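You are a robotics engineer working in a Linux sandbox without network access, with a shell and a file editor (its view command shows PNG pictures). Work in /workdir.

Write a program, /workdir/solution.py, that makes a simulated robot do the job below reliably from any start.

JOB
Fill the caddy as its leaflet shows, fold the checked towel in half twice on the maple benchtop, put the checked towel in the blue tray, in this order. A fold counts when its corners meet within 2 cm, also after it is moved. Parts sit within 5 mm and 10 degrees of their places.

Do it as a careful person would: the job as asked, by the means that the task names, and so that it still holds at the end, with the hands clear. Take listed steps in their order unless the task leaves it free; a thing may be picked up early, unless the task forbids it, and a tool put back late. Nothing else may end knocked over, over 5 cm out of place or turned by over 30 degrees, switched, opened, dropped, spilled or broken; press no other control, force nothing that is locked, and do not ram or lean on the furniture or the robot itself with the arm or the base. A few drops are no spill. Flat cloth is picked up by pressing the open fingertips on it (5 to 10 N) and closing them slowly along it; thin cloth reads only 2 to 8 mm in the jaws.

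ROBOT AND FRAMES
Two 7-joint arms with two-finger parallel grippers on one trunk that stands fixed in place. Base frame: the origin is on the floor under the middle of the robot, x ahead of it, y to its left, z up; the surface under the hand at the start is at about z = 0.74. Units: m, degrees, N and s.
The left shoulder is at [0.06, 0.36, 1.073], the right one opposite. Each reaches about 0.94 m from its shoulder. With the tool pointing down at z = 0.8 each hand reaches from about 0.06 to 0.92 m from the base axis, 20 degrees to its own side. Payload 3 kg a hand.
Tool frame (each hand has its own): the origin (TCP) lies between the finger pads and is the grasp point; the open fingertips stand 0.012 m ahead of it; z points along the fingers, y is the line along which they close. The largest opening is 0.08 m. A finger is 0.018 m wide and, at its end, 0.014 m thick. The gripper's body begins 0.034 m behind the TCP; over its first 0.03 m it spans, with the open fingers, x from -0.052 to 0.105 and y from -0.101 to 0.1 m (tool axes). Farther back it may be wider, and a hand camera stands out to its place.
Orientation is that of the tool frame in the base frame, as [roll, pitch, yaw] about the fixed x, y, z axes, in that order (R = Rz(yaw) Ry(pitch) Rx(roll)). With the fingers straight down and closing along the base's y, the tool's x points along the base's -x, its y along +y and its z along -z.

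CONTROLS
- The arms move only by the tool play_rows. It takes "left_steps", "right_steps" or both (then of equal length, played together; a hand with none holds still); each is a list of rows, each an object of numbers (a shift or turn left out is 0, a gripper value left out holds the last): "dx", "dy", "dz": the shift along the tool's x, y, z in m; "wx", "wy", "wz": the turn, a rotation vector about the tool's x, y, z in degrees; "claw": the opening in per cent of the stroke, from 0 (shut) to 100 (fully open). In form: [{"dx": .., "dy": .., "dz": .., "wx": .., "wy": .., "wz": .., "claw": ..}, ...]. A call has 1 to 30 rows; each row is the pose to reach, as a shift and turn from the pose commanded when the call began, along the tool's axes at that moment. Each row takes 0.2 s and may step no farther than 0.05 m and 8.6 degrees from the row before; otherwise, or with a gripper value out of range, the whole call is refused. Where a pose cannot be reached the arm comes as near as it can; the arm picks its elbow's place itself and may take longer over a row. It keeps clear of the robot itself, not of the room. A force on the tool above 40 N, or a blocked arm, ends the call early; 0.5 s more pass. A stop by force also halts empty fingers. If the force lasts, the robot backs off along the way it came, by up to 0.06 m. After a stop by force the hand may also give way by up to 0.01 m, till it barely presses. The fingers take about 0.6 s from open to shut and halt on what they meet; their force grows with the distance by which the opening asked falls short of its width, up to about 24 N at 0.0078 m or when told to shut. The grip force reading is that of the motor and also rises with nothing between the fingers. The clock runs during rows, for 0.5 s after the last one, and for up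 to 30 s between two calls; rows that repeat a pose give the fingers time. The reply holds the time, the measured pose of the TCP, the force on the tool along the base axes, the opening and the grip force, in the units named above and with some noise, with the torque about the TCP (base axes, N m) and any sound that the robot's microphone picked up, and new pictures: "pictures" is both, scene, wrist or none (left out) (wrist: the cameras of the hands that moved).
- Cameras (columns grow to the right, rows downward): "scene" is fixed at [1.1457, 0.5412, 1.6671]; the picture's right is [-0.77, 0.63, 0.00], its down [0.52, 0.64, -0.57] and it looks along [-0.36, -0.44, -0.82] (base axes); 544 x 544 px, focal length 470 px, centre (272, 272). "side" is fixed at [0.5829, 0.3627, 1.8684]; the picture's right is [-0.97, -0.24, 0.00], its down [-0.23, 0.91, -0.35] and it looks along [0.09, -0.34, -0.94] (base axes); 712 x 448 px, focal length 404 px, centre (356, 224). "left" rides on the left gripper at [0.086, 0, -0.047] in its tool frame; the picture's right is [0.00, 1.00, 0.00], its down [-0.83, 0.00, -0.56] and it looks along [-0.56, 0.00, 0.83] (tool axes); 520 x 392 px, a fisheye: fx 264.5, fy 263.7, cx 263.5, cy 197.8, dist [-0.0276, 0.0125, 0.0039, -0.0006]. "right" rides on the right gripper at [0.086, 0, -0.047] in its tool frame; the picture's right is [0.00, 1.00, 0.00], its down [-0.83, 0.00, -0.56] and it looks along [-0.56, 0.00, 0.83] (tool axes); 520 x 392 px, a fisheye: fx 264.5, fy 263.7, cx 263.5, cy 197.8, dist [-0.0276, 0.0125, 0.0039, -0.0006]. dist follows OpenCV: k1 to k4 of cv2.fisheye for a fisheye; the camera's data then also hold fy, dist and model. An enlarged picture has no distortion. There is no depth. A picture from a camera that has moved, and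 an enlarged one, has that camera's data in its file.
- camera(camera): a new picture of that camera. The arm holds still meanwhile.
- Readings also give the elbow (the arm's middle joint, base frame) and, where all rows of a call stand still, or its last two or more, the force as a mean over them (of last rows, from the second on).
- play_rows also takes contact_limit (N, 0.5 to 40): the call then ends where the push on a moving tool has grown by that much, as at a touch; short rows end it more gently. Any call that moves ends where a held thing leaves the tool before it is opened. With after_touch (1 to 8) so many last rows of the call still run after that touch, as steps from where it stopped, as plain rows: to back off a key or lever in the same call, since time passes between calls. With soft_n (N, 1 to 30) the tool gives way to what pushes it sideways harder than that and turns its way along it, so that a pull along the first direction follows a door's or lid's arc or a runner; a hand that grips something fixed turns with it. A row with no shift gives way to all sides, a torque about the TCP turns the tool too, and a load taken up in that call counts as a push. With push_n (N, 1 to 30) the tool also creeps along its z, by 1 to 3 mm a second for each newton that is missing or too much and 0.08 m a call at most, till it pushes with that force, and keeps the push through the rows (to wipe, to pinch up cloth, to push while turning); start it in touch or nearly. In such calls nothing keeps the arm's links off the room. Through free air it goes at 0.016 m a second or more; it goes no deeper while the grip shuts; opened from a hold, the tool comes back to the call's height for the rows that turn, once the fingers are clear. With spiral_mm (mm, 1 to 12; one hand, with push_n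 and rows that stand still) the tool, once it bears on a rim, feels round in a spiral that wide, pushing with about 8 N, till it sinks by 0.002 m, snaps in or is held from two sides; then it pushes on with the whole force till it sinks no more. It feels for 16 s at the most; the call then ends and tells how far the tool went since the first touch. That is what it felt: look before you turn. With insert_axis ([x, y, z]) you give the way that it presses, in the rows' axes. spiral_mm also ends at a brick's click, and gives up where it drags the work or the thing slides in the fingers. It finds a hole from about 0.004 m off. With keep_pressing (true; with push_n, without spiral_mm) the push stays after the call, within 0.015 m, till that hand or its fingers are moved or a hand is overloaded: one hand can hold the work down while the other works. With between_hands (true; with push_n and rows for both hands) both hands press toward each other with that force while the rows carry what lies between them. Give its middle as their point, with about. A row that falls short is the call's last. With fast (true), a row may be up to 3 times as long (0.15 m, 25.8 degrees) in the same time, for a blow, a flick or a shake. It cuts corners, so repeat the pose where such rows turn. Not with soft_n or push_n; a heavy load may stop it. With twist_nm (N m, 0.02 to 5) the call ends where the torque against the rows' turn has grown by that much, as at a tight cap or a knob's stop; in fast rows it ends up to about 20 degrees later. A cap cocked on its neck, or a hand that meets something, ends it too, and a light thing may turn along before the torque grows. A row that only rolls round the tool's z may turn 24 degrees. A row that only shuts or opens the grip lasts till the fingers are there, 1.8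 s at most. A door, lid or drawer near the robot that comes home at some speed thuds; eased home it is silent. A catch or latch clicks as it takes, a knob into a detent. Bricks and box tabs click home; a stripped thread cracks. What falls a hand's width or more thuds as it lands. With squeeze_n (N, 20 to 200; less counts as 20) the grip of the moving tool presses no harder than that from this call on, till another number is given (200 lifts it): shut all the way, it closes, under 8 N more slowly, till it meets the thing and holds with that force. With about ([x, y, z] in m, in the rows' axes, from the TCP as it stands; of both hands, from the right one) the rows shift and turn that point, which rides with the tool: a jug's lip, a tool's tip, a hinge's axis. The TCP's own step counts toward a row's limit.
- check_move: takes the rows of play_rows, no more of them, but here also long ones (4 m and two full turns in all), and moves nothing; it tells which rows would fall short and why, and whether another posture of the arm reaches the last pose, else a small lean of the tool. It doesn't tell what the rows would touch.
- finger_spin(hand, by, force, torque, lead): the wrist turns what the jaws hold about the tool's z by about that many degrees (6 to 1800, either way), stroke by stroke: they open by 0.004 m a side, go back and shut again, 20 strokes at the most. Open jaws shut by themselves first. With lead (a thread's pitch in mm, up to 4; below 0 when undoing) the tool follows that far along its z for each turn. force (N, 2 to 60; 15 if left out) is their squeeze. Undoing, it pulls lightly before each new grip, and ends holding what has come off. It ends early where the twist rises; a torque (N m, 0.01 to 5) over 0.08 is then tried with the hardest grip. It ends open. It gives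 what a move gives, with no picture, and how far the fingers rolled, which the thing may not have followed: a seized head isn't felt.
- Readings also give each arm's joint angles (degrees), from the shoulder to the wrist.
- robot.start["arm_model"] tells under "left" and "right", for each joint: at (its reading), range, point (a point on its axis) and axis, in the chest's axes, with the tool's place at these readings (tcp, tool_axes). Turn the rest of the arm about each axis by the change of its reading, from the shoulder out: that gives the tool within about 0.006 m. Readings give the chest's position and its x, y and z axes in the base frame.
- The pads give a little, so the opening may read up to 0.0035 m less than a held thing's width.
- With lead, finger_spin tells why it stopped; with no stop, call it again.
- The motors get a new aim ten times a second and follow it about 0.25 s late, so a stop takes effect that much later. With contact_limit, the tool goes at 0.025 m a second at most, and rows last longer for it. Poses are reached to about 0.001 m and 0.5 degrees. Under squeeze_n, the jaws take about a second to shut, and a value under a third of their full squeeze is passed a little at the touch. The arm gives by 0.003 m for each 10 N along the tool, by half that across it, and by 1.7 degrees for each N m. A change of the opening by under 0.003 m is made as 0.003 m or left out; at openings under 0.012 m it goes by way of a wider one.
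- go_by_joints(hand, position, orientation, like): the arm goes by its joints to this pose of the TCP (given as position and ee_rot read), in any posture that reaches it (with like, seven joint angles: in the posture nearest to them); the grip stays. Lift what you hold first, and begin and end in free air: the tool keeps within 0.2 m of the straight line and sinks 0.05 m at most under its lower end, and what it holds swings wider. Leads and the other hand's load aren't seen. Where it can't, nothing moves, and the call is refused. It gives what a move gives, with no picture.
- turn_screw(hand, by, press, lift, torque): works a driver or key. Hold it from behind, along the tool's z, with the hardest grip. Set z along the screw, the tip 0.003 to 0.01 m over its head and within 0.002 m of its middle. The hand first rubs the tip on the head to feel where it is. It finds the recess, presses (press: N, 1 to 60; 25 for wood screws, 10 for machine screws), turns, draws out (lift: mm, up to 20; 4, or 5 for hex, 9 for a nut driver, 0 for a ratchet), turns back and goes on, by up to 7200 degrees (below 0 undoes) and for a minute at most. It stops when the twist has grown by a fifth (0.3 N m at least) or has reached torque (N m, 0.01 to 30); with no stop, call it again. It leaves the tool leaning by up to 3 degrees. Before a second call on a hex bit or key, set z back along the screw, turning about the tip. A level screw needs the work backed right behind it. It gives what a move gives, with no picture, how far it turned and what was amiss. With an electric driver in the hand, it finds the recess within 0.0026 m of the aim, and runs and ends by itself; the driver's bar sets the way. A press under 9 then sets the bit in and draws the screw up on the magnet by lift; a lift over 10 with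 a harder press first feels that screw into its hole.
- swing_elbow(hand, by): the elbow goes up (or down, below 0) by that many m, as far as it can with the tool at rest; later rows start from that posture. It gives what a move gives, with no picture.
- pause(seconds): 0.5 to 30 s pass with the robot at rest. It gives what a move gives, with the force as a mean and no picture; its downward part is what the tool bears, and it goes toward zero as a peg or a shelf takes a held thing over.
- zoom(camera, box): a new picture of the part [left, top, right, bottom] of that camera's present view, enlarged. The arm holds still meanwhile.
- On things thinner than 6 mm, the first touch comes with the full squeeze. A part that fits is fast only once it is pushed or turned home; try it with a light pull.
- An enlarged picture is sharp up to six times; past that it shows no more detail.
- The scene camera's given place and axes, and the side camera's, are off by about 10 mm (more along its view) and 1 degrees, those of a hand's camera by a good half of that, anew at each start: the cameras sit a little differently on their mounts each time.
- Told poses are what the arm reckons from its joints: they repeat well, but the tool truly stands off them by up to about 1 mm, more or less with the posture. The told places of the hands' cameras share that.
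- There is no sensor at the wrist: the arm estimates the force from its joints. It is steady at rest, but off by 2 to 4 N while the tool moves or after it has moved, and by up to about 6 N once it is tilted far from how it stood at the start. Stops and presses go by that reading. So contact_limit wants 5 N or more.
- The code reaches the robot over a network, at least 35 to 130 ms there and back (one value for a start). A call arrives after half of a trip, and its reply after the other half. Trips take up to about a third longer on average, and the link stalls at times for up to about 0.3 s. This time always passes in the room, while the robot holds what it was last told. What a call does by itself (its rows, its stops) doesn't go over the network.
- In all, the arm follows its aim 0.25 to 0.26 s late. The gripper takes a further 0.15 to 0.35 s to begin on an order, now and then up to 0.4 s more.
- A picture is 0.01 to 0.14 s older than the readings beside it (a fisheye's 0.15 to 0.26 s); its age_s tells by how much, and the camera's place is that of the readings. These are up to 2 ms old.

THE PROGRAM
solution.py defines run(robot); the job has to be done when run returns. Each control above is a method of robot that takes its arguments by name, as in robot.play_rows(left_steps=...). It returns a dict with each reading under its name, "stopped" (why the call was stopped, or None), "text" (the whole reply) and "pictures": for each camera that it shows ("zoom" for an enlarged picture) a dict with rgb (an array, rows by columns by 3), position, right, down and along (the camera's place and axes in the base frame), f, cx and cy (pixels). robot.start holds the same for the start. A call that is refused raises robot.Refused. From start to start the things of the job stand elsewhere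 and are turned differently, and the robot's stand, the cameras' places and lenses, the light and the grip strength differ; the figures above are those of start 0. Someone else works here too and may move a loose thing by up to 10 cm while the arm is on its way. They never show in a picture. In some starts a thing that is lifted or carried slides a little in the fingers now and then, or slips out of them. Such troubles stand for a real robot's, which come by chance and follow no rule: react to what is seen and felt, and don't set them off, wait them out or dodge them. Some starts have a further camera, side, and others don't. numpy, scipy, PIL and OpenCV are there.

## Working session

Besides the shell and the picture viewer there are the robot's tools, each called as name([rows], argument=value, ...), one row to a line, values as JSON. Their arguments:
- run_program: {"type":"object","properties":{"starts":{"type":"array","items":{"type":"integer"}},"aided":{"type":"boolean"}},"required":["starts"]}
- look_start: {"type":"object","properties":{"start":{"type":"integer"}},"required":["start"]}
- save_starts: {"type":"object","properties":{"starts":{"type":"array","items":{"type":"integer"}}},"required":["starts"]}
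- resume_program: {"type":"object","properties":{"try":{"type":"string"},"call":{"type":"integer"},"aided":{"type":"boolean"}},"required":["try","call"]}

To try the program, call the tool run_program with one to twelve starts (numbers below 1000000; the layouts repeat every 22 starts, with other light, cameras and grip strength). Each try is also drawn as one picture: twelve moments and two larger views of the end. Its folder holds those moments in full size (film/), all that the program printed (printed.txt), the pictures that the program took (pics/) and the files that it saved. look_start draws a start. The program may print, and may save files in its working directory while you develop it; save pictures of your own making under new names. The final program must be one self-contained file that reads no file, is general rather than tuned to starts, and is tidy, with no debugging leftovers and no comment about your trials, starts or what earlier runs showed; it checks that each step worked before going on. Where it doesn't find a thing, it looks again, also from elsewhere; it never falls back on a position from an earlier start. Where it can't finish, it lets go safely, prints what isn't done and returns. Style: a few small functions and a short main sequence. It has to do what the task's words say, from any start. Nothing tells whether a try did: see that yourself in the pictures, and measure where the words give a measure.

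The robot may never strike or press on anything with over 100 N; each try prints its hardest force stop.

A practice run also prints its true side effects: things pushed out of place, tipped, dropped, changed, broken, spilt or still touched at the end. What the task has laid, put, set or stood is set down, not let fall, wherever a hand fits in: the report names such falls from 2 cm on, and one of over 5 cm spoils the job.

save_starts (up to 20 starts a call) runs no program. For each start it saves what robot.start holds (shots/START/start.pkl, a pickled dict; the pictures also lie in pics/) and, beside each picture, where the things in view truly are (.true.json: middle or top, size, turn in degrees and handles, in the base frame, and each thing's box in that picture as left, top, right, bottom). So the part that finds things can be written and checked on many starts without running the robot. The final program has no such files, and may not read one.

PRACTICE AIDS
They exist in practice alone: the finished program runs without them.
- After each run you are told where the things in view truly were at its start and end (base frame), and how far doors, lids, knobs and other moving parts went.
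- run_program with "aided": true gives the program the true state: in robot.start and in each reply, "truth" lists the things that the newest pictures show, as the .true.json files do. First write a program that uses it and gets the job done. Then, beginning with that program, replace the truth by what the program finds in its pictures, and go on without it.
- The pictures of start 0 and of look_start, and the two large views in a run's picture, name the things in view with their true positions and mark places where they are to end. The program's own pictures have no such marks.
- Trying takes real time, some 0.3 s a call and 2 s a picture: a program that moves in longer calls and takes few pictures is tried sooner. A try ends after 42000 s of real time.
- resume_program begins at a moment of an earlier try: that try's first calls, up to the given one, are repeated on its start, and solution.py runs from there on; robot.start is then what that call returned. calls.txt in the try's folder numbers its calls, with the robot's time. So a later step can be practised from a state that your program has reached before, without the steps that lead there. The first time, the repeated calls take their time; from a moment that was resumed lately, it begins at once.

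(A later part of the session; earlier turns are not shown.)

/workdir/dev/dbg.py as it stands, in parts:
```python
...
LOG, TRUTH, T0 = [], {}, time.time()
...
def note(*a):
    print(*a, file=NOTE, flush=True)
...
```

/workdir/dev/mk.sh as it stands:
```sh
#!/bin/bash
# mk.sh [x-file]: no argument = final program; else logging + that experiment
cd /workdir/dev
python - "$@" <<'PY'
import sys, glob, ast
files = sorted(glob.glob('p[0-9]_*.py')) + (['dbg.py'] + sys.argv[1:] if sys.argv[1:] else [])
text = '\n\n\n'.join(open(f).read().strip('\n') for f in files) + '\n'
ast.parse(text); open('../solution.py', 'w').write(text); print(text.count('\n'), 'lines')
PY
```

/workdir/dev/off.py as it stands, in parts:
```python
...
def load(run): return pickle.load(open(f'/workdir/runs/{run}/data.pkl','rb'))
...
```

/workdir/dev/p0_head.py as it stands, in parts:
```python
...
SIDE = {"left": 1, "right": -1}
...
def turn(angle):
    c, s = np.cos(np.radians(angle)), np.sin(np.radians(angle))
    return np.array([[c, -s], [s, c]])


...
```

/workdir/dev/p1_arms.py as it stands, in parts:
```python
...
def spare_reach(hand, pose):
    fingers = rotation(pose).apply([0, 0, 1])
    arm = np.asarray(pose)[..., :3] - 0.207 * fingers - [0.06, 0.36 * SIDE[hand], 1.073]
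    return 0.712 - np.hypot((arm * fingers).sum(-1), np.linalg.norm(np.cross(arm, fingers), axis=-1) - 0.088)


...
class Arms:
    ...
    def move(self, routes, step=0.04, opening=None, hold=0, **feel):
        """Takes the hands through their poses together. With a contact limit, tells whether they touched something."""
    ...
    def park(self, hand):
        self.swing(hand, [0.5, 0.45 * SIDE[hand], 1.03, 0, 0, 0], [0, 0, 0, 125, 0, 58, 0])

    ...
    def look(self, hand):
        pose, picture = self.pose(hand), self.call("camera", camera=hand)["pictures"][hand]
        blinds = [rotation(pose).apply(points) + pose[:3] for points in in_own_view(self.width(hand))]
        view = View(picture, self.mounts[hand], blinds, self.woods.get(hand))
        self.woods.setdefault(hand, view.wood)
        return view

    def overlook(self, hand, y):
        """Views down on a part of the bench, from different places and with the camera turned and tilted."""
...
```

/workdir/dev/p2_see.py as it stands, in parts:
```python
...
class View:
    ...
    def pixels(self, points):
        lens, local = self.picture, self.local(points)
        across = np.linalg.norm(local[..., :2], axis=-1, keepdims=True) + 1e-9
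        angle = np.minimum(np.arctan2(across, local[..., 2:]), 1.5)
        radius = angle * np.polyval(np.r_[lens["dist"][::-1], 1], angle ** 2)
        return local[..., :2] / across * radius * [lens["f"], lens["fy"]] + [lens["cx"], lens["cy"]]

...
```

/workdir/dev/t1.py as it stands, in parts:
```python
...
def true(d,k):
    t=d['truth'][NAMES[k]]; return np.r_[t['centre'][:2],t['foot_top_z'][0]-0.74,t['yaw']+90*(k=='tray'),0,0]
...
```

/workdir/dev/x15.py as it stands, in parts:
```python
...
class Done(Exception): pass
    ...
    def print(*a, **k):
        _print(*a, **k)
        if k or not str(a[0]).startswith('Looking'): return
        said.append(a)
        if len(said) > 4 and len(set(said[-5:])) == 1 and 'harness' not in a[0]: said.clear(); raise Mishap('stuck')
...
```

run_program(starts=[2201,2202,2203,2204,2205,2206,2207,2208,2209,2210,3300])

```text
start 2201: the program ran to its end; ended at 677 s after 305 calls; force stops 0; side effects: none; picture: runs/093_start2201/film.png
truly, at the start (base frame, m): seasoning caddy middle [0.838, -0.261, 0.753], turned -85.0 degrees; wholegrain mustard pot middle [0.705, -0.28, 0.778], turned -72.0 degrees; cayenne tin middle [0.695, -0.071, 0.779], turned -66.0 degrees; cornstarch shaker middle [0.713, -0.38, 0.783], turned -80.0 degrees; small salt shaker middle [0.694, -0.204, 0.774], turned -77.0 degrees; tablespoon scoop middle [0.626, -0.34, 0.75], turned -76.0 degrees; teaspoon scoop middle [0.616, -0.163, 0.748], turned -85.0 degrees; checked towel middle [0.767, 0.066, 0.745], its own corners [[0.588, 0.21, 0.744], [0.809, 0.107, 0.763], [0.916, -0.11, 0.741], [0.9, 0.207, 0.741]], 65% lying open; maple benchtop top [0.93, 0.0, 0.74], turned -90.0 degrees; linen tray top [0.862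, 0.413, 0.744], turned -119.0 degrees
truly, at the end (base frame, m): seasoning caddy middle [0.838, -0.261, 0.753], turned -85.0 degrees; wholegrain mustard pot middle [0.86, -0.169, 0.784], turned -67.0 degrees; cayenne tin middle [0.865, -0.233, 0.785], turned -85.0 degrees; cornstarch shaker middle [0.871, -0.295, 0.789], turned -85.0 degrees; small salt shaker middle [0.877, -0.357, 0.78], turned -71.0 degrees; tablespoon scoop middle [0.794, -0.2, 0.756], turned -86.0 degrees; teaspoon scoop middle [0.804, -0.325, 0.754], turned -85.0 degrees; checked towel middle [0.858, 0.427, 0.748], its own corners [[0.804, 0.534, 0.749], [0.808, 0.529, 0.748], [0.808, 0.532, 0.747], [0.807, 0.529, 0.745]], 27% lying open; maple benchtop top [0.93, 0.0, 0.74], turned -90.0 degrees; linen tray top [0.859, 0.415, 0.744], turned -119.0 degrees
Looking again: something has slipped out of the jaws.

start 2202: the program ran to its end; ended at 526 s after 239 calls; force stops 0; side effects: none; picture: runs/093_start2202/film.png
truly, at the start (base frame, m): seasoning caddy middle [0.846, -0.319, 0.753], turned -87.0 degrees; wholegrain mustard pot middle [0.698, -0.28, 0.778], turned -85.0 degrees; cayenne tin middle [0.778, -0.135, 0.779], turned -55.0 degrees; cornstarch shaker middle [0.716, -0.409, 0.783], turned -77.0 degrees; small salt shaker middle [0.7, -0.209, 0.774], turned -97.0 degrees; tablespoon scoop middle [0.637, -0.378, 0.75], turned -100.0 degrees; teaspoon scoop middle [0.608, -0.05, 0.748], turned -96.0 degrees; checked towel middle [0.767, 0.066, 0.745], its own corners [[0.588, 0.21, 0.744], [0.809, 0.107, 0.763], [0.916, -0.11, 0.741], [0.9, 0.207, 0.741]], 65% lying open; maple benchtop top [0.93, 0.0, 0.74], turned -90.0 degrees; linen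 tray top [0.789, 0.417, 0.744], turned -80.0 degrees
truly, at the end (base frame, m): seasoning caddy middle [0.846, -0.32, 0.753], turned -87.0 degrees; wholegrain mustard pot middle [0.872, -0.228, 0.784], turned -81.0 degrees; cayenne tin middle [0.874, -0.293, 0.785], turned 93.0 degrees; cornstarch shaker middle [0.879, -0.355, 0.789], turned -74.0 degrees; small salt shaker middle [0.881, -0.417, 0.78], turned -94.0 degrees; tablespoon scoop middle [0.804, -0.257, 0.756], turned -88.0 degrees; teaspoon scoop middle [0.809, -0.383, 0.754], turned -87.0 degrees; checked towel middle [0.775, 0.422, 0.748], its own corners [[0.666, 0.472, 0.75], [0.672, 0.47, 0.749], [0.672, 0.477, 0.747], [0.677, 0.474, 0.745]], 27% lying open; maple benchtop top [0.93, 0.0, 0.74], turned -90.0 degrees; linen tray top [0.788, 0.417, 0.744], turned -80.0 degrees; blue tray middle [0.788, 0.417, 0.75], turned -80.0 degrees

start 2203: the program ran to its end; ended at 570 s after 253 calls; force stops 0; side effects: none; picture: runs/093_start2203/film.png
truly, at the start (base frame, m): seasoning caddy middle [0.837, -0.319, 0.753], turned -80.0 degrees; wholegrain mustard pot middle [0.697, -0.28, 0.778], turned -114.0 degrees; cayenne tin middle [0.709, -0.11, 0.779], turned -46.0 degrees; cornstarch shaker middle [0.671, -0.402, 0.783], turned -80.0 degrees; small salt shaker middle [0.681, -0.201, 0.774], turned -84.0 degrees; tablespoon scoop middle [0.606, -0.319, 0.75], turned -92.0 degrees; teaspoon scoop middle [0.603, -0.184, 0.748], turned -118.0 degrees; checked towel middle [0.767, 0.066, 0.745], its own corners [[0.588, 0.21, 0.744], [0.809, 0.107, 0.763], [0.916, -0.11, 0.741], [0.9, 0.207, 0.741]], 65% lying open; maple benchtop top [0.93, 0.0, 0.74], turned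 -90.0 degrees; linen tray top [0.817, 0.377, 0.744], turned -87.0 degrees; blue tray middle [0.817, 0.377, 0.75], turned -87.0 degrees
truly, at the end (base frame, m): seasoning caddy middle [0.84, -0.319, 0.753], turned -81.0 degrees; wholegrain mustard pot middle [0.855, -0.226, 0.784], turned -121.0 degrees; cayenne tin middle [0.865, -0.289, 0.785], turned 99.0 degrees; cornstarch shaker middle [0.876, -0.35, 0.789], turned -80.0 degrees; small salt shaker middle [0.884, -0.412, 0.78], turned -82.0 degrees; tablespoon scoop middle [0.792, -0.261, 0.756], turned -81.0 degrees; teaspoon scoop middle [0.81, -0.385, 0.754], turned -80.0 degrees; checked towel middle [0.806, 0.381, 0.748], its own corners [[0.701, 0.446, 0.749], [0.707, 0.442, 0.748], [0.715, 0.448, 0.746], [0.715, 0.442, 0.745]], 26% lying open; maple benchtop top [0.93, 0.0, 0.74], turned -90.0 degrees; linen tray top [0.816, 0.377, 0.744], turned -87.0 degrees; blue tray middle [0.816, 0.377, 0.75], turned -87.0 degrees
Looking again: something has slipped out of the jaws.

start 2204: the program ran to its end; ended at 495 s after 221 calls; force stops 0; side effects: none; picture: runs/093_start2204/film.png
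truly, at the start (base frame, m): seasoning caddy middle [0.836, -0.271, 0.753], turned -96.0 degrees; wholegrain mustard pot middle [0.702, -0.275, 0.778], turned -77.0 degrees; cayenne tin middle [0.716, -0.082, 0.779], turned -62.0 degrees; cornstarch shaker middle [0.694, -0.387, 0.783], turned -89.0 degrees; small salt shaker middle [0.63, -0.093, 0.774], turned -111.0 degrees; tablespoon scoop middle [0.604, -0.325, 0.75], turned -93.0 degrees; teaspoon scoop middle [0.629, -0.172, 0.748], turned -95.0 degrees; checked towel middle [0.767, 0.066, 0.745], its own corners [[0.588, 0.21, 0.744], [0.809, 0.107, 0.763], [0.916, -0.11, 0.741], [0.9, 0.207, 0.741]], 65% lying open; maple benchtop top [0.93, 0.0, 0.74], turned -90.0 degrees; linen tray top [0.745, 0.35, 0.744], turned -94.0 degrees; blue tray middle [0.745, 0.35, 0.75], turned -94.0 degrees
truly, at the end (base frame, m): seasoning caddy middle [0.836, -0.271, 0.753], turned -96.0 degrees; wholegrain mustard pot middle [0.877, -0.185, 0.784], turned -92.0 degrees; cayenne tin middle [0.869, -0.25, 0.785], turned 84.0 degrees; cornstarch shaker middle [0.862, -0.31, 0.789], turned -84.0 degrees; small salt shaker middle [0.854, -0.374, 0.78], turned -107.0 degrees; tablespoon scoop middle [0.805, -0.203, 0.756], turned -96.0 degrees; teaspoon scoop middle [0.791, -0.329, 0.754], turned -96.0 degrees; checked towel middle [0.735, 0.36, 0.748], its own corners [[0.643, 0.44, 0.748], [0.649, 0.438, 0.748], [0.654, 0.44, 0.746], [0.653, 0.433, 0.745]], 26% lying open; maple benchtop top [0.93, 0.0, 0.74], turned -90.0 degrees; linen tray top [0.746, 0.351, 0.744], turned -94.0 degrees; blue tray middle [0.746, 0.351, 0.75], turned -94.0 degrees

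start 2205: the program ran to its end; ended at 734 s after 318 calls; force stops 0; side effects: none; picture: runs/093_start2205/film.png
truly, at the start (base frame, m): seasoning caddy middle [0.848, -0.282, 0.753], turned -81.0 degrees; wholegrain mustard pot middle [0.704, -0.285, 0.778], turned -104.0 degrees; cayenne tin middle [0.664, -0.042, 0.779], turned -100.0 degrees; cornstarch shaker middle [0.664, -0.399, 0.783], turned -84.0 degrees; small salt shaker middle [0.723, -0.211, 0.774], turned -81.0 degrees; tablespoon scoop middle [0.582, -0.285, 0.75], turned -104.0 degrees; teaspoon scoop middle [0.651, -0.176, 0.748], turned -73.0 degrees; checked towel middle [0.767, 0.067, 0.745], its own corners [[0.588, 0.21, 0.744], [0.809, 0.107, 0.763], [0.916, -0.11, 0.741], [0.9, 0.208, 0.741]], 65% lying open; maple benchtop top [0.93, 0.0, 0.74], turned -90.0 degrees; linen tray top [0.749, 0.403, 0.744], turned -82.0 degrees; blue tray middle [0.749, 0.403, 0.75], turned -82.0 degrees
truly, at the end (base frame, m): seasoning caddy middle [0.848, -0.282, 0.753], turned -81.0 degrees; wholegrain mustard pot middle [0.864, -0.189, 0.784], turned -114.0 degrees; cayenne tin middle [0.874, -0.253, 0.785], turned 99.0 degrees; cornstarch shaker middle [0.884, -0.313, 0.789], turned -79.0 degrees; small salt shaker middle [0.893, -0.375, 0.78], turned -81.0 degrees; tablespoon scoop middle [0.799, -0.225, 0.756], turned -82.0 degrees; teaspoon scoop middle [0.82, -0.35, 0.754], turned -80.0 degrees; checked towel middle [0.734, 0.405, 0.749], its own corners [[0.63, 0.466, 0.751], [0.634, 0.461, 0.749], [0.636, 0.468, 0.747], [0.639, 0.463, 0.745]], 26% lying open; maple benchtop top [0.93, 0.0, 0.74], turned -90.0 degrees; linen tray top [0.747, 0.403,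 0.744], turned -82.0 degrees; blue tray middle [0.747, 0.403, 0.75], turned -82.0 degrees
Looking again: something has slipped out of the jaws.
Looking again: something has slipped out of the jaws.

start 2206: the program ran to its end; ended at 480 s after 220 calls; force stops 0; side effects: none; picture: runs/093_start2206/film.png
truly, at the start (base frame, m): seasoning caddy middle [0.842, -0.296, 0.753], turned -103.0 degrees; wholegrain mustard pot middle [0.694, -0.274, 0.778], turned -75.0 degrees; cayenne tin middle [0.703, -0.063, 0.779], turned -89.0 degrees; cornstarch shaker middle [0.691, -0.364, 0.783], turned -98.0 degrees; small salt shaker middle [0.703, -0.202, 0.774], turned -89.0 degrees; tablespoon scoop middle [0.573, -0.29, 0.75], turned -96.0 degrees; teaspoon scoop middle [0.576, -0.104, 0.748], turned -90.0 degrees; checked towel middle [0.767, 0.066, 0.745], its own corners [[0.588, 0.21, 0.744], [0.809, 0.107, 0.763], [0.916, -0.11, 0.741], [0.9, 0.207, 0.741]], 65% lying open; maple benchtop top [0.93, 0.0, 0.74], turned -90.0 degrees; linen tray top [0.865, 0.4, 0.744], turned -75.0 degrees; blue tray middle [0.865, 0.4, 0.75], turned -75.0 degrees
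truly, at the end (base frame, m): seasoning caddy middle [0.843, -0.295, 0.753], turned -103.0 degrees; wholegrain mustard pot middle [0.892, -0.213, 0.784], turned -95.0 degrees; cayenne tin middle [0.879, -0.276, 0.785], turned 78.0 degrees; cornstarch shaker middle [0.863, -0.337, 0.789], turned -101.0 degrees; small salt shaker middle [0.849, -0.399, 0.78], turned -92.0 degrees; tablespoon scoop middle [0.819, -0.225, 0.756], turned -103.0 degrees; teaspoon scoop middle [0.79, -0.347, 0.754], turned -103.0 degrees; checked towel middle [0.856, 0.403, 0.748], its own corners [[0.744, 0.449, 0.749], [0.751, 0.447, 0.748], [0.752, 0.453, 0.746], [0.752, 0.445, 0.745]], 27% lying open; maple benchtop top [0.93, 0.0, 0.74], turned -90.0 degrees; linen tray top [0.865, 0.4, 0.744], turned -75.0 degrees

start 2207: the program ran to its end; ended at 502 s after 230 calls; force stops 0; side effects: none; picture: runs/093_start2207/film.png
truly, at the start (base frame, m): seasoning caddy middle [0.837, -0.329, 0.753], turned -87.0 degrees; wholegrain mustard pot middle [0.716, -0.292, 0.778], turned -95.0 degrees; cayenne tin middle [0.696, -0.19, 0.779], turned -79.0 degrees; cornstarch shaker middle [0.683, -0.403, 0.783], turned -62.0 degrees; small salt shaker middle [0.812, -0.119, 0.774], turned -103.0 degrees; tablespoon scoop middle [0.609, -0.322, 0.75], turned -99.0 degrees; teaspoon scoop middle [0.662, -0.043, 0.748], turned -107.0 degrees; checked towel middle [0.767, 0.067, 0.745], its own corners [[0.588, 0.21, 0.744], [0.809, 0.107, 0.763], [0.916, -0.11, 0.741], [0.9, 0.208, 0.741]], 65% lying open; maple benchtop top [0.93, 0.0, 0.74], turned -90.0 degrees; linen tray top [0.757, 0.423, 0.744], turned -62.0 degrees; blue tray middle [0.757, 0.423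, 0.75], turned -62.0 degrees
truly, at the end (base frame, m): seasoning caddy middle [0.837, -0.329, 0.753], turned -87.0 degrees; wholegrain mustard pot middle [0.862, -0.237, 0.784], turned -91.0 degrees; cayenne tin middle [0.864, -0.302, 0.785], turned 93.0 degrees; cornstarch shaker middle [0.869, -0.364, 0.789], turned -60.0 degrees; small salt shaker middle [0.872, -0.427, 0.78], turned -110.0 degrees; tablespoon scoop middle [0.795, -0.267, 0.756], turned -86.0 degrees; teaspoon scoop middle [0.8, -0.394, 0.754], turned -87.0 degrees; checked towel middle [0.741, 0.422, 0.748], its own corners [[0.622, 0.445, 0.75], [0.63, 0.444, 0.749], [0.63, 0.45, 0.746], [0.633, 0.444, 0.745]], 27% lying open; maple benchtop top [0.93, 0.0, 0.74], turned -90.0 degrees; linen tray top [0.755, 0.422, 0.744], turned -62.0 degrees; blue tray middle [0.755, 0.422, 0.75], turned -62.0 degrees

start 2208: the program ran to its end; ended at 505 s after 237 calls; force stops 0; side effects: none; picture: runs/093_start2208/film.png
truly, at the start (base frame, m): seasoning caddy middle [0.836, -0.345, 0.753], turned -82.0 degrees; wholegrain mustard pot middle [0.785, -0.16, 0.778], turned -90.0 degrees; cayenne tin middle [0.701, -0.166, 0.779], turned -105.0 degrees; cornstarch shaker middle [0.674, -0.402, 0.783], turned -63.0 degrees; small salt shaker middle [0.698, -0.263, 0.774], turned -95.0 degrees; tablespoon scoop middle [0.581, -0.304, 0.75], turned -91.0 degrees; teaspoon scoop middle [0.572, -0.102, 0.748], turned -85.0 degrees; checked towel middle [0.767, 0.066, 0.745], its own corners [[0.588, 0.21, 0.744], [0.809, 0.107, 0.763], [0.916, -0.11, 0.741], [0.9, 0.207, 0.741]], 65% lying open; maple benchtop top [0.93, 0.0, 0.74], turned -90.0 degrees; linen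 tray top [0.836, 0.436, 0.744], turned -103.0 degrees
truly, at the end (base frame, m): seasoning caddy middle [0.836, -0.345, 0.753], turned -82.0 degrees; wholegrain mustard pot middle [0.853, -0.251, 0.784], turned -93.0 degrees; cayenne tin middle [0.863, -0.315, 0.785], turned 99.0 degrees; cornstarch shaker middle [0.872, -0.376, 0.789], turned -65.0 degrees; small salt shaker middle [0.879, -0.439, 0.78], turned -97.0 degrees; tablespoon scoop middle [0.789, -0.287, 0.756], turned -82.0 degrees; teaspoon scoop middle [0.806, -0.412, 0.754], turned -81.0 degrees; checked towel middle [0.826, 0.449, 0.748], its own corners [[0.748, 0.541, 0.75], [0.751, 0.534, 0.748], [0.757, 0.541, 0.747], [0.754, 0.533, 0.745]], 26% lying open; maple benchtop top [0.93, 0.0, 0.74], turned -90.0 degrees; linen tray top [0.836, 0.436, 0.744], turned -103.0 degrees; blue tray middle [0.836, 0.436, 0.75], turned -103.0 degrees

start 2209: the program ran to its end; ended at 769 s after 340 calls; force stops 0; side effects: none; picture: runs/093_start2209/film.png
truly, at the start (base frame, m): seasoning caddy middle [0.84, -0.31, 0.753], turned -91.0 degrees; wholegrain mustard pot middle [0.703, -0.288, 0.778], turned -107.0 degrees; cayenne tin middle [0.693, -0.064, 0.779], turned -76.0 degrees; cornstarch shaker middle [0.709, -0.42, 0.783], turned -102.0 degrees; small salt shaker middle [0.765, -0.127, 0.774], turned -98.0 degrees; tablespoon scoop middle [0.631, -0.287, 0.75], turned -84.0 degrees; teaspoon scoop middle [0.583, -0.081, 0.748], turned -78.0 degrees; checked towel middle [0.767, 0.067, 0.745], its own corners [[0.588, 0.21, 0.744], [0.809, 0.107, 0.763], [0.916, -0.11, 0.741], [0.9, 0.208, 0.741]], 65% lying open; maple benchtop top [0.93, 0.0, 0.74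], turned -90.0 degrees; linen tray top [0.739, 0.385, 0.744], turned -112.0 degrees; blue tray middle [0.739, 0.385, 0.75], turned -112.0 degrees
truly, at the end (base frame, m): seasoning caddy middle [0.84, -0.311, 0.753], turned -91.0 degrees; wholegrain mustard pot middle [0.874, -0.221, 0.784], turned -108.0 degrees; cayenne tin middle [0.871, -0.286, 0.785], turned 89.0 degrees; cornstarch shaker middle [0.87, -0.348, 0.789], turned 156.0 degrees; small salt shaker middle [0.867, -0.411, 0.78], turned -100.0 degrees; tablespoon scoop middle [0.803, -0.246, 0.756], turned -92.0 degrees; teaspoon scoop middle [0.799, -0.371, 0.754], turned -91.0 degrees; checked towel middle [0.731, 0.4, 0.749], its own corners [[0.665, 0.501, 0.751], [0.67, 0.496, 0.749], [0.676, 0.5, 0.746], [0.674, 0.494, 0.745]], 27% lying open; maple benchtop top [0.93, 0.0, 0.74], turned -90.0 degrees; linen tray top [0.739, 0.385, 0.744], turned -112.0 degrees; blue tray middle [0.739, 0.385, 0.75], turned -112.0 degrees
Looking again: something has slipped out of the jaws.

start 2210: the program ran to its end; ended at 519 s after 247 calls; force stops 0; side effects: none; picture: runs/093_start2210/film.png
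truly, at the start (base frame, m): seasoning caddy middle [0.854, -0.351, 0.753], turned -99.0 degrees; wholegrain mustard pot middle [0.697, -0.291, 0.778], turned -103.0 degrees; cayenne tin middle [0.721, -0.172, 0.779], turned -51.0 degrees; cornstarch shaker middle [0.711, -0.374, 0.783], turned -102.0 degrees; small salt shaker middle [0.793, -0.12, 0.774], turned -110.0 degrees; tablespoon scoop middle [0.61, -0.28, 0.75], turned -79.0 degrees; teaspoon scoop middle [0.629, -0.079, 0.748], turned -57.0 degrees; checked towel middle [0.767, 0.066, 0.745], its own corners [[0.588, 0.21, 0.744], [0.809, 0.107, 0.763], [0.916, -0.11, 0.741], [0.9, 0.207, 0.741]], 65% lying open; maple benchtop top [0.93, 0.0, 0.74], turned -90.0 degrees; linen tray top [0.713, 0.406, 0.744], turned -87.0 degrees; blue tray middle [0.713, 0.406, 0.75], turned -87.0 degrees
truly, at the end (base frame, m): seasoning caddy middle [0.854, -0.351, 0.753], turned -99.0 degrees; wholegrain mustard pot middle [0.897, -0.267, 0.784], turned -81.0 degrees; cayenne tin middle [0.887, -0.33, 0.785], turned 81.0 degrees; cornstarch shaker middle [0.878, -0.392, 0.789], turned -105.0 degrees; small salt shaker middle [0.869, -0.454, 0.78], turned -108.0 degrees; tablespoon scoop middle [0.825, -0.282, 0.756], turned -99.0 degrees; teaspoon scoop middle [0.806, -0.406, 0.754], turned -98.0 degrees; checked towel middle [0.705, 0.407, 0.749], its own corners [[0.603, 0.476, 0.747], [0.608, 0.471, 0.747], [0.613, 0.474, 0.746], [0.612, 0.467, 0.745]], 27% lying open; maple benchtop top [0.93, 0.0, 0.74], turned -90.0 degrees; linen tray top [0.712, 0.406, 0.744], turned -87.0 degrees; blue tray middle [0.712, 0.406, 0.75], turned -87.0 degrees
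Looking again: the cornstarch shaker is not where it should be.

start 3300: the program ran to its end; ended at 475 s after 222 calls; force stops 0; side effects: none; picture: runs/093_start3300/film.png
truly, at the start (base frame, m): seasoning caddy middle [0.854, -0.351, 0.753], turned -96.0 degrees; wholegrain mustard pot middle [0.711, -0.284, 0.778], turned -96.0 degrees; cayenne tin middle [0.701, -0.11, 0.779], turned -48.0 degrees; cornstarch shaker middle [0.715, -0.362, 0.783], turned -67.0 degrees; small salt shaker middle [0.79, -0.112, 0.774], turned -52.0 degrees; tablespoon scoop middle [0.592, -0.322, 0.75], turned -74.0 degrees; teaspoon scoop middle [0.576, -0.168, 0.748], turned -74.0 degrees; checked towel middle [0.767, 0.066, 0.745], its own corners [[0.588, 0.21, 0.744], [0.809, 0.107, 0.763], [0.916, -0.11, 0.741], [0.9, 0.207, 0.741]], 65% lying open; maple benchtop top [0.93, 0.0, 0.74], turned -90.0 degrees; linen tray top [0.786, 0.396, 0.744], turned -85.0 degrees
truly, at the end (base frame, m): seasoning caddy middle [0.856, -0.351, 0.753], turned -96.0 degrees; wholegrain mustard pot middle [0.896, -0.265, 0.784], turned -81.0 degrees; cayenne tin middle [0.887, -0.329, 0.785], turned 84.0 degrees; cornstarch shaker middle [0.882, -0.39, 0.789], turned -63.0 degrees; small salt shaker middle [0.875, -0.454, 0.78], turned -52.0 degrees; tablespoon scoop middle [0.824, -0.283, 0.756], turned -97.0 degrees; teaspoon scoop middle [0.81, -0.408, 0.754], turned -95.0 degrees; checked towel middle [0.776, 0.402, 0.748], its own corners [[0.669, 0.464, 0.749], [0.675, 0.458, 0.747], [0.684, 0.467, 0.746], [0.684, 0.461, 0.745]], 27% lying open; maple benchtop top [0.93, 0.0, 0.74], turned -90.0 degrees; linen tray top [0.786, 0.397, 0.744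], turned -85.0 degrees; blue tray middle [0.786, 0.397, 0.75], turned -85.0 degrees
```

```bash
cd /workdir; ls runs/093_start2209 runs/093_start2209/film; ls runs/093_start2209/pics | head -5; ls runs/093_start2209/pics | wc -l; grep -n "90\], \[270\|symmetry == 1 else" dev/old_p3_085.txt; grep -n "def search" -A6 dev/old_p2_085.txt; python - <<'E'
import pickle,glob
for r in sorted(glob.glob('runs/085_*'))[:5]+sorted(glob.glob('runs/084_*'))[:4]:
    import re
    t=open(r+'/note.txt').read(); print(r, re.findall(r'plan_move cay.*',t)[:1], re.findall(r'locate cay.*?\]',t)[:1])
E
```

```text
runs/093_start2209:
calls.txt
film
film.png
pics
printed.txt
solution.py

runs/093_start2209/film:
00_0s.png
01_59s.png
02_83s.png
03_112s.png
04_145s.png
05_190s.png
06_253s.png
07_318s.png
08_409s.png
09_508s.png
10_634s.png
11_769s.png
000_left.json
000_left.png
000_right.json
000_right.png
000_scene.json
202
107:        turns, width = [range(0, 360, 10)] if shape.symmetry == 1 else [[90], [270]], np.ptp(shape.solid[:, 0])
142:def search(shape, views, area, stance, count):
143-    """The spots in the area where the shape shows best, in a stance of height, tilt and twist."""
144-    cell, stride = (0.004, 4) if shape.solid is None else (0.002, 8)
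145-    grid, levels, headings = field(*area, cell), {}, range(0, 360 if stance[1] else shape.symmetry, stride)
146-    for line in level_lines(shape, stance):
147-        levels.setdefault(line[0, 2], []).append(along(line, cell) / cell)
148-    seen = {z: clues(np.array([view.chart(grid, z) for view in views]), shape.colour) for z in levels}
runs/085_start2200 ['plan_move cayenne tin [  0.701  -0.11    0.809  43.008 -10.      0.   ] [  0.887  -0.329   0.815 174.557 -10.      0.   ]'] ['locate cayenne tin True [  0.702  -0.11    0.    133.139   0.      0.   ]']
runs/085_start2211 ['plan_move cayenne tin [  0.715  -0.136   0.809 177.533  10.      0.   ] [ 0.878 -0.261  0.815  8.271 10.     0.   ]'] ['locate cayenne tin True [ 0.715 -0.135  0.    87.443  0.     0.   ]']
runs/085_start2212 ['plan_move cayenne tin [  0.662  -0.083   0.809 206.429   5.      0.   ] [ 0.869 -0.258  0.815  5.745  5.     0.   ]'] ['locate cayenne tin True [  0.663  -0.083   0.    116.23    0.      0.   ]']
runs/085_start2213 ['plan_move cayenne tin [  0.735  -0.078   0.809  42.392 -10.      0.   ] [  0.881  -0.299   0.815 189.844 -10.      0.   ]'] ['locate cayenne tin True [  0.735  -0.078   0.    132.491   0.      0.   ]']
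runs/085_start2214 ['plan_move cayenne tin [  0.713  -0.119   0.809 180.843   5.      0.   ] [ 0.873 -0.306  0.815 12.256  5.     0.   ]'] ['locate cayenne tin True [ 0.714 -0.12   0.    90.46   0.     0.   ]']
runs/084_start1111 ['plan_move cayenne tin [  0.714  -0.136   0.809 177.984  10.      0.   ] [ 0.877 -0.26   0.815  8.22  10.     0.   ]'] ['locate cayenne tin True [ 0.715 -0.136  0.    87.836  0.     0.   ]']
runs/084_start1112 ['plan_move cayenne tin [  0.663  -0.083   0.809 206.076   5.      0.   ] [ 0.869 -0.258  0.815  5.801  5.     0.   ]'] ['locate cayenne tin True [  0.663  -0.083   0.    116.055   0.      0.   ]']
runs/084_start1113 ['plan_move cayenne tin [  0.733  -0.077   0.809  42.367 -10.      0.   ] [  0.881  -0.298   0.815 189.998 -10.      0.   ]'] ['locate cayenne tin True [  0.734  -0.077   0.    132.546   0.      0.   ]']
runs/084_start1114 ['plan_move cayenne tin [  0.713  -0.12    0.809 180.552   5.      0.   ] [ 0.872 -0.307  0.815 12.059  5.     0.   ]'] ['locate cayenne tin True [ 0.713 -0.12   0.    89.998  0.     0.   ]']
```

```bash
cd /workdir && ls runs | head -12; ls runs/001*/pics | head -20; ls view | head -40; find runs -name "*zoom*.png" -path "*00[1-3]_*" | head
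```

```text
003_start7
004_start0
005_start0
006_start0
007_start0
008_start0
009_start0
010_start0
011_start0
012_start0
013_start0
014_start0
a.png
all.txt
m.png
m2.png
scene0.png
scene1.png
scene2.png
z.pngls: cannot access 'runs/001*/pics': No such file or directory
```

```bash
cd /workdir && ls runs/003_start7/pics runs/004_start0/pics | grep png | head -30; cat runs/003_start7/solution.py | head -30; python - <<'E'
import json,glob
f=sorted(glob.glob('/workdir/shots/0/pics/*scene*.true.json'))[0]; T=json.load(open(f))
for t in (T['things'] if isinstance(T,dict) else T)[:8]: print({k:v for k,v in t.items() if k!='box'})
E
```

```text
import numpy as np, cv2
def run(robot):
    p=robot.start['pictures']['scene']
    print(p['rgb'].shape)
    r=robot.zoom(camera='scene',box=[330,170,544,384])
    print(r['text'], {k:(v if k!='rgb' else v.shape) for k,v in r['pictures']['zoom'].items()})
    r=robot.zoom(camera='scene',box=[340,170,450,280])
    r=robot.zoom(camera='scene',box=[420,190,544,314])
    r=robot.zoom(camera='scene',box=[380,250,490,360])
    r=robot.zoom(camera='scene',box=[280,300,440,460])
    r=robot.zoom(camera='scene',box=[170,290,340,460])
    r=robot.zoom(camera='right',box=[200,60,400,260])
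    print(r['text'], {k:(v if k!='rgb' else v.shape) for k,v in r['pictures']['zoom'].items()})
    print([a for a in dir(robot) if not a.startswith('__')])
{'name': 'seasoning caddy', 'centre': [0.854, -0.351, 0.753], 'size': [0.26, 0.136, 0.026], 'yaw': -96.0, 'tilt': 0, 'foot_top_z': [0.74, 0.766]}
{'name': 'wholegrain mustard pot', 'centre': [0.711, -0.284, 0.778], 'size': [0.054, 0.054, 0.076], 'yaw': -96.0, 'tilt': 0, 'foot_top_z': [0.74, 0.816]}
{'name': 'cayenne tin', 'centre': [0.701, -0.11, 0.779], 'size': [0.03, 0.043, 0.078], 'yaw': -48.0, 'tilt': 0, 'foot_top_z': [0.74, 0.818]}
{'name': 'cornstarch shaker', 'centre': [0.715, -0.362, 0.783], 'size': [0.049, 0.049, 0.086], 'yaw': -67.0, 'tilt': 0, 'foot_top_z': [0.74, 0.826]}
{'name': 'small salt shaker', 'centre': [0.79, -0.112, 0.774], 'size': [0.034, 0.034, 0.068], 'yaw': -52.0, 'tilt': 0, 'foot_top_z': [0.74, 0.808]}
{'name': 'tablespoon scoop', 'centre': [0.592, -0.322, 0.75], 'size': [0.09, 0.037, 0.02], 'yaw': -74.0, 'tilt': 0, 'foot_top_z': [0.74, 0.76]}
{'name': 'teaspoon scoop', 'centre': [0.576, -0.168, 0.748], 'size': [0.079, 0.026, 0.016], 'yaw': -74.0, 'tilt': 0, 'foot_top_z': [0.74, 0.756]}
{'name': 'checked towel', 'centre': [0.767, 0.066, 0.745], 'corners': [[0.588, 0.092, 0.752], [0.916, -0.11, 0.741], [0.9, 0.207, 0.741], [0.588, 0.21, 0.744]], 'top_z': 0.763, 'own_corners': [[0.588, 0.21, 0.744], [0.809, 0.107, 0.763], [0.916, -0.11, 0.741], [0.9, 0.207, 0.741]], 'lies_open': 0.65}ls: cannot access 'runs/003_start7/pics': No such file or directory
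ls: cannot access 'runs/004_start0/pics': No such file or directory
```

```bash
cd /workdir && cat > dev/x18.py <<'E'
def run(robot):
    arms = Arms(robot)
    for hand in SIDE: arms.park(hand)
    def zoom(name, point, half):
        v = arms.look('right'); c = v.pixels(np.array(point, float)); h = half * 264 / np.linalg.norm(np.array(point) - v.picture['position'])
        box = np.clip([c[0] - h, c[1] - h, c[0] + h, c[1] + h], 0, [519, 391, 519, 391]).astype(int).tolist()
        cv2.imwrite(name + '.png', np.ascontiguousarray(robot.zoom(camera='right', box=box)['pictures']['zoom']['rgb'][..., ::-1]))
    arms.overlook('right', -0.28)
    tin = TRUTH['cayenne tin']; leaf = TRUTH['seasoning leaflet']['centre']
    arms.move({'right': [[0.7, -0.28, 1.0, 90, 0, 0], [0.82, leaf[1], 1.0, 0, -20, 0]]}, hold=3); zoom('leaf', leaf, 0.17)
    for k, yaw in enumerate((tin['yaw'] + 90, tin['yaw'] + 270)):
        xy = np.array(tin['centre'][:2]) - turn(yaw)[:, 0] * 0.04
        arms.move({'right': [[0.7, -0.15, 0.95, 60, 0, 0], [*xy, 0.88, yaw, -15, 0]]}, hold=3); zoom(f'tin{k}', tin['centre'], 0.06)
E
dev/mk.sh x18.py
```

```text
1249 lines
```

run_program(starts=[16], aided=true)

```text
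start 16: the program crashed; ended at 30 s after 14 calls; force stops 0; side effects: none; picture: runs/094_start16/film.png
truly, at the start (base frame, m): seasoning caddy middle [0.857, -0.326, 0.753], turned -75.0 degrees; wholegrain mustard pot middle [0.697, -0.275, 0.778], turned -86.0 degrees; cayenne tin middle [0.673, -0.079, 0.779], turned -98.0 degrees; cornstarch shaker middle [0.681, -0.409, 0.783], turned -89.0 degrees; small salt shaker middle [0.714, -0.198, 0.774], turned -81.0 degrees; tablespoon scoop middle [0.58, -0.286, 0.75], turned -93.0 degrees; teaspoon scoop middle [0.587, -0.128, 0.748], turned -72.0 degrees; checked towel middle [0.767, 0.067, 0.745], its own corners [[0.588, 0.21, 0.744], [0.809, 0.107, 0.763], [0.916, -0.11, 0.741], [0.9, 0.208, 0.741]], 65% lying open; maple benchtop top [0.93, 0.0, 0.74], turned -90.0 degrees; linen tray top [0.806, 0.4, 0.744], turned -111.0 degrees
truly, at the end (base frame, m): seasoning caddy middle [0.857, -0.326, 0.753], turned -75.0 degrees; wholegrain mustard pot middle [0.697, -0.275, 0.778], turned -86.0 degrees; cayenne tin middle [0.673, -0.079, 0.779], turned -98.0 degrees; cornstarch shaker middle [0.681, -0.409, 0.783], turned -89.0 degrees; small salt shaker middle [0.714, -0.198, 0.774], turned -81.0 degrees; tablespoon scoop middle [0.58, -0.286, 0.75], turned -93.0 degrees; teaspoon scoop middle [0.587, -0.128, 0.748], turned -72.0 degrees; checked towel middle [0.767, 0.067, 0.745], its own corners [[0.588, 0.21, 0.744], [0.809, 0.107, 0.763], [0.916, -0.11, 0.741], [0.9, 0.208, 0.741]], 65% lying open; maple benchtop top [0.93, 0.0, 0.74], turned -90.0 degrees; linen tray top [0.806, 0.4, 0.744], turned -111.0 degrees; seasoning leaflet middle [1.085, -0.353, 0.873], turned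 -85.0 degrees; blue tray middle [0.806, 0.4, 0.75], turned -111.0 degrees
Traceback (most recent call last):
  File "solution.py", line 1246, in run
    arms.move({'right': [[0.7, -0.28, 1.0, 90, 0, 0], [0.82, leaf[1], 1.0, 0, -20, 0]]}, hold=3); zoom('leaf', leaf, 0.17)
    ~~~~~~~~~^^^^^^^^^^^^^^^^^^^^^^^^^^^^^^^^^^^^^^^^^^^^^^^^^^^^^^^^^^^^^^^^^^^^^^^^^^^^^^^^^^^
  File "solution.py", line 137, in move
    raise Mishap(f"the {hand} hand fell short")
<run_path>.Mishap: the right hand fell short
```

```bash
cd /workdir && sed -i 's/\[0.82, leaf\[1\], 1.0, 0, -20, 0\]/[0.8, leaf[1], 0.95, 0, -45, 0]/' dev/x18.py && dev/mk.sh x18.py
```

```text
1249 lines
```

run_program(starts=[16], aided=true)

```text
start 16: the program crashed; ended at 30 s after 14 calls; force stops 0; side effects: none; picture: runs/095_start16/film.png
truly, at the start (base frame, m): seasoning caddy middle [0.857, -0.326, 0.753], turned -75.0 degrees; wholegrain mustard pot middle [0.697, -0.275, 0.778], turned -86.0 degrees; cayenne tin middle [0.673, -0.079, 0.779], turned -98.0 degrees; cornstarch shaker middle [0.681, -0.409, 0.783], turned -89.0 degrees; small salt shaker middle [0.714, -0.198, 0.774], turned -81.0 degrees; tablespoon scoop middle [0.58, -0.286, 0.75], turned -93.0 degrees; teaspoon scoop middle [0.587, -0.128, 0.748], turned -72.0 degrees; checked towel middle [0.767, 0.067, 0.745], its own corners [[0.588, 0.21, 0.744], [0.809, 0.107, 0.763], [0.916, -0.11, 0.741], [0.9, 0.208, 0.741]], 65% lying open; maple benchtop top [0.93, 0.0, 0.74], turned -90.0 degrees; linen tray top [0.806, 0.4, 0.744], turned -111.0 degrees
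truly, at the end (base frame, m): seasoning caddy middle [0.857, -0.326, 0.753], turned -75.0 degrees; wholegrain mustard pot middle [0.697, -0.275, 0.778], turned -86.0 degrees; cayenne tin middle [0.673, -0.079, 0.779], turned -98.0 degrees; cornstarch shaker middle [0.681, -0.409, 0.783], turned -89.0 degrees; small salt shaker middle [0.714, -0.198, 0.774], turned -81.0 degrees; tablespoon scoop middle [0.58, -0.286, 0.75], turned -93.0 degrees; teaspoon scoop middle [0.587, -0.128, 0.748], turned -72.0 degrees; checked towel middle [0.767, 0.067, 0.745], its own corners [[0.588, 0.21, 0.744], [0.809, 0.107, 0.763], [0.916, -0.11, 0.741], [0.9, 0.208, 0.741]], 65% lying open; maple benchtop top [0.93, 0.0, 0.74], turned -90.0 degrees; linen tray top [0.806, 0.4, 0.744], turned -111.0 degrees; seasoning leaflet middle [1.085, -0.353, 0.873], turned -85.0 degrees; blue tray middle [0.806, 0.4, 0.75], turned -111.0 degrees
Traceback (most recent call last):
  File "solution.py", line 1246, in run
    arms.move({'right': [[0.7, -0.28, 1.0, 90, 0, 0], [0.8, leaf[1], 0.95, 0, -45, 0]]}, hold=3); zoom('leaf', leaf, 0.17)
    ~~~~~~~~~^^^^^^^^^^^^^^^^^^^^^^^^^^^^^^^^^^^^^^^^^^^^^^^^^^^^^^^^^^^^^^^^^^^^^^^^^^^^^^^^^^^
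  File "solution.py", line 137, in move
    raise Mishap(f"the {hand} hand fell short")
<run_path>.Mishap: the right hand fell short
```

```bash
cd /workdir && python - <<'E'
exec(open('/workdir/dev/off.py').read())
for p in ([0.7,-0.28,1.0,90,0,0],[0.82,-.353,1,0,-20,0],[0.8,-.353,.95,0,-45,0],[0.76,-.353,.95,0,-20,0],[0.7,-0.15,0.95,60,0,0]): print(p,spare_reach('right',p))
E
python - <<'E'
p='/workdir/dev/x18.py'; s=open(p).read()
s=s.replace("arms.move({'right': [[0.7, -0.28, 1.0, 90, 0, 0], [0.8, leaf[1], 0.95, 0, -45, 0]]}, hold=3)","arms.park('right'); arms.move({'right': [[0.78, leaf[1], 0.96, 0, -25, 0]]}, hold=3)")
s=s.replace("arms.move({'right': [[0.7, -0.15, 0.95, 60, 0, 0],","arms.park('right'); arms.move({'right': [[0.65, -0.15, 0.93, yaw / 2, 0, 0],")
open(p,'w').write(s)
E
dev/mk.sh x18.py
```

```text
[0.7, -0.28, 1.0, 90, 0, 0] 0.1391270551824284
[0.82, -0.353, 1, 0, -20, 0] -0.05134227842320527
[0.8, -0.353, 0.95, 0, -45, 0] -0.11660415233852328
[0.76, -0.353, 0.95, 0, -20, 0] 0.01640164906783559
[0.7, -0.15, 0.95, 60, 0, 0] 0.12043324248070231
1249 lines
```

run_program(starts=[16], aided=true)

```text
start 16: the program ran to its end; ended at 45 s after 24 calls; force stops 0; side effects: none; picture: runs/096_start16/film.png
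truly, at the start (base frame, m): seasoning caddy middle [0.857, -0.326, 0.753], turned -75.0 degrees; wholegrain mustard pot middle [0.697, -0.275, 0.778], turned -86.0 degrees; cayenne tin middle [0.673, -0.079, 0.779], turned -98.0 degrees; cornstarch shaker middle [0.681, -0.409, 0.783], turned -89.0 degrees; small salt shaker middle [0.714, -0.198, 0.774], turned -81.0 degrees; tablespoon scoop middle [0.58, -0.286, 0.75], turned -93.0 degrees; teaspoon scoop middle [0.587, -0.128, 0.748], turned -72.0 degrees; checked towel middle [0.767, 0.067, 0.745], its own corners [[0.588, 0.21, 0.744], [0.809, 0.107, 0.763], [0.916, -0.11, 0.741], [0.9, 0.208, 0.741]], 65% lying open; maple benchtop top [0.93, 0.0, 0.74], turned -90.0 degrees; linen tray top [0.806, 0.4, 0.744], turned -111.0 degrees
truly, at the end (base frame, m): seasoning caddy middle [0.857, -0.326, 0.753], turned -75.0 degrees; wholegrain mustard pot middle [0.697, -0.275, 0.778], turned -86.0 degrees; cayenne tin middle [0.673, -0.079, 0.779], turned -98.0 degrees; cornstarch shaker middle [0.681, -0.409, 0.783], turned -89.0 degrees; small salt shaker middle [0.714, -0.198, 0.774], turned -81.0 degrees; tablespoon scoop middle [0.58, -0.286, 0.75], turned -93.0 degrees; teaspoon scoop middle [0.587, -0.128, 0.748], turned -72.0 degrees; checked towel middle [0.767, 0.067, 0.745], its own corners [[0.588, 0.21, 0.744], [0.809, 0.107, 0.763], [0.916, -0.11, 0.741], [0.9, 0.208, 0.741]], 65% lying open; maple benchtop top [0.93, 0.0, 0.74], turned -90.0 degrees; linen tray top [0.806, 0.4, 0.744], turned -111.0 degrees; blue tray middle [0.806, 0.4, 0.75], turned -111.0 degrees
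```

```bash
cd /workdir && dev/mk.sh && python - <<'E'
import cv2,numpy as np
r='runs/096_start16/'
a=cv2.imread(r+'leaf.png'); print(a.shape); a=cv2.resize(a,(int(900*a.shape[1]/a.shape[0]),900),interpolation=cv2.INTER_CUBIC)
t=np.vstack([cv2.resize(cv2.imread(r+f'tin{k}.png'),(450,450),interpolation=cv2.INTER_AREA) for k in (0,1)])
cv2.imwrite('view/m.png',np.hstack([a[::-1,::-1],t[::-1,::-1]]))
E
```

```text
1146 lines
(520, 520, 3)
```

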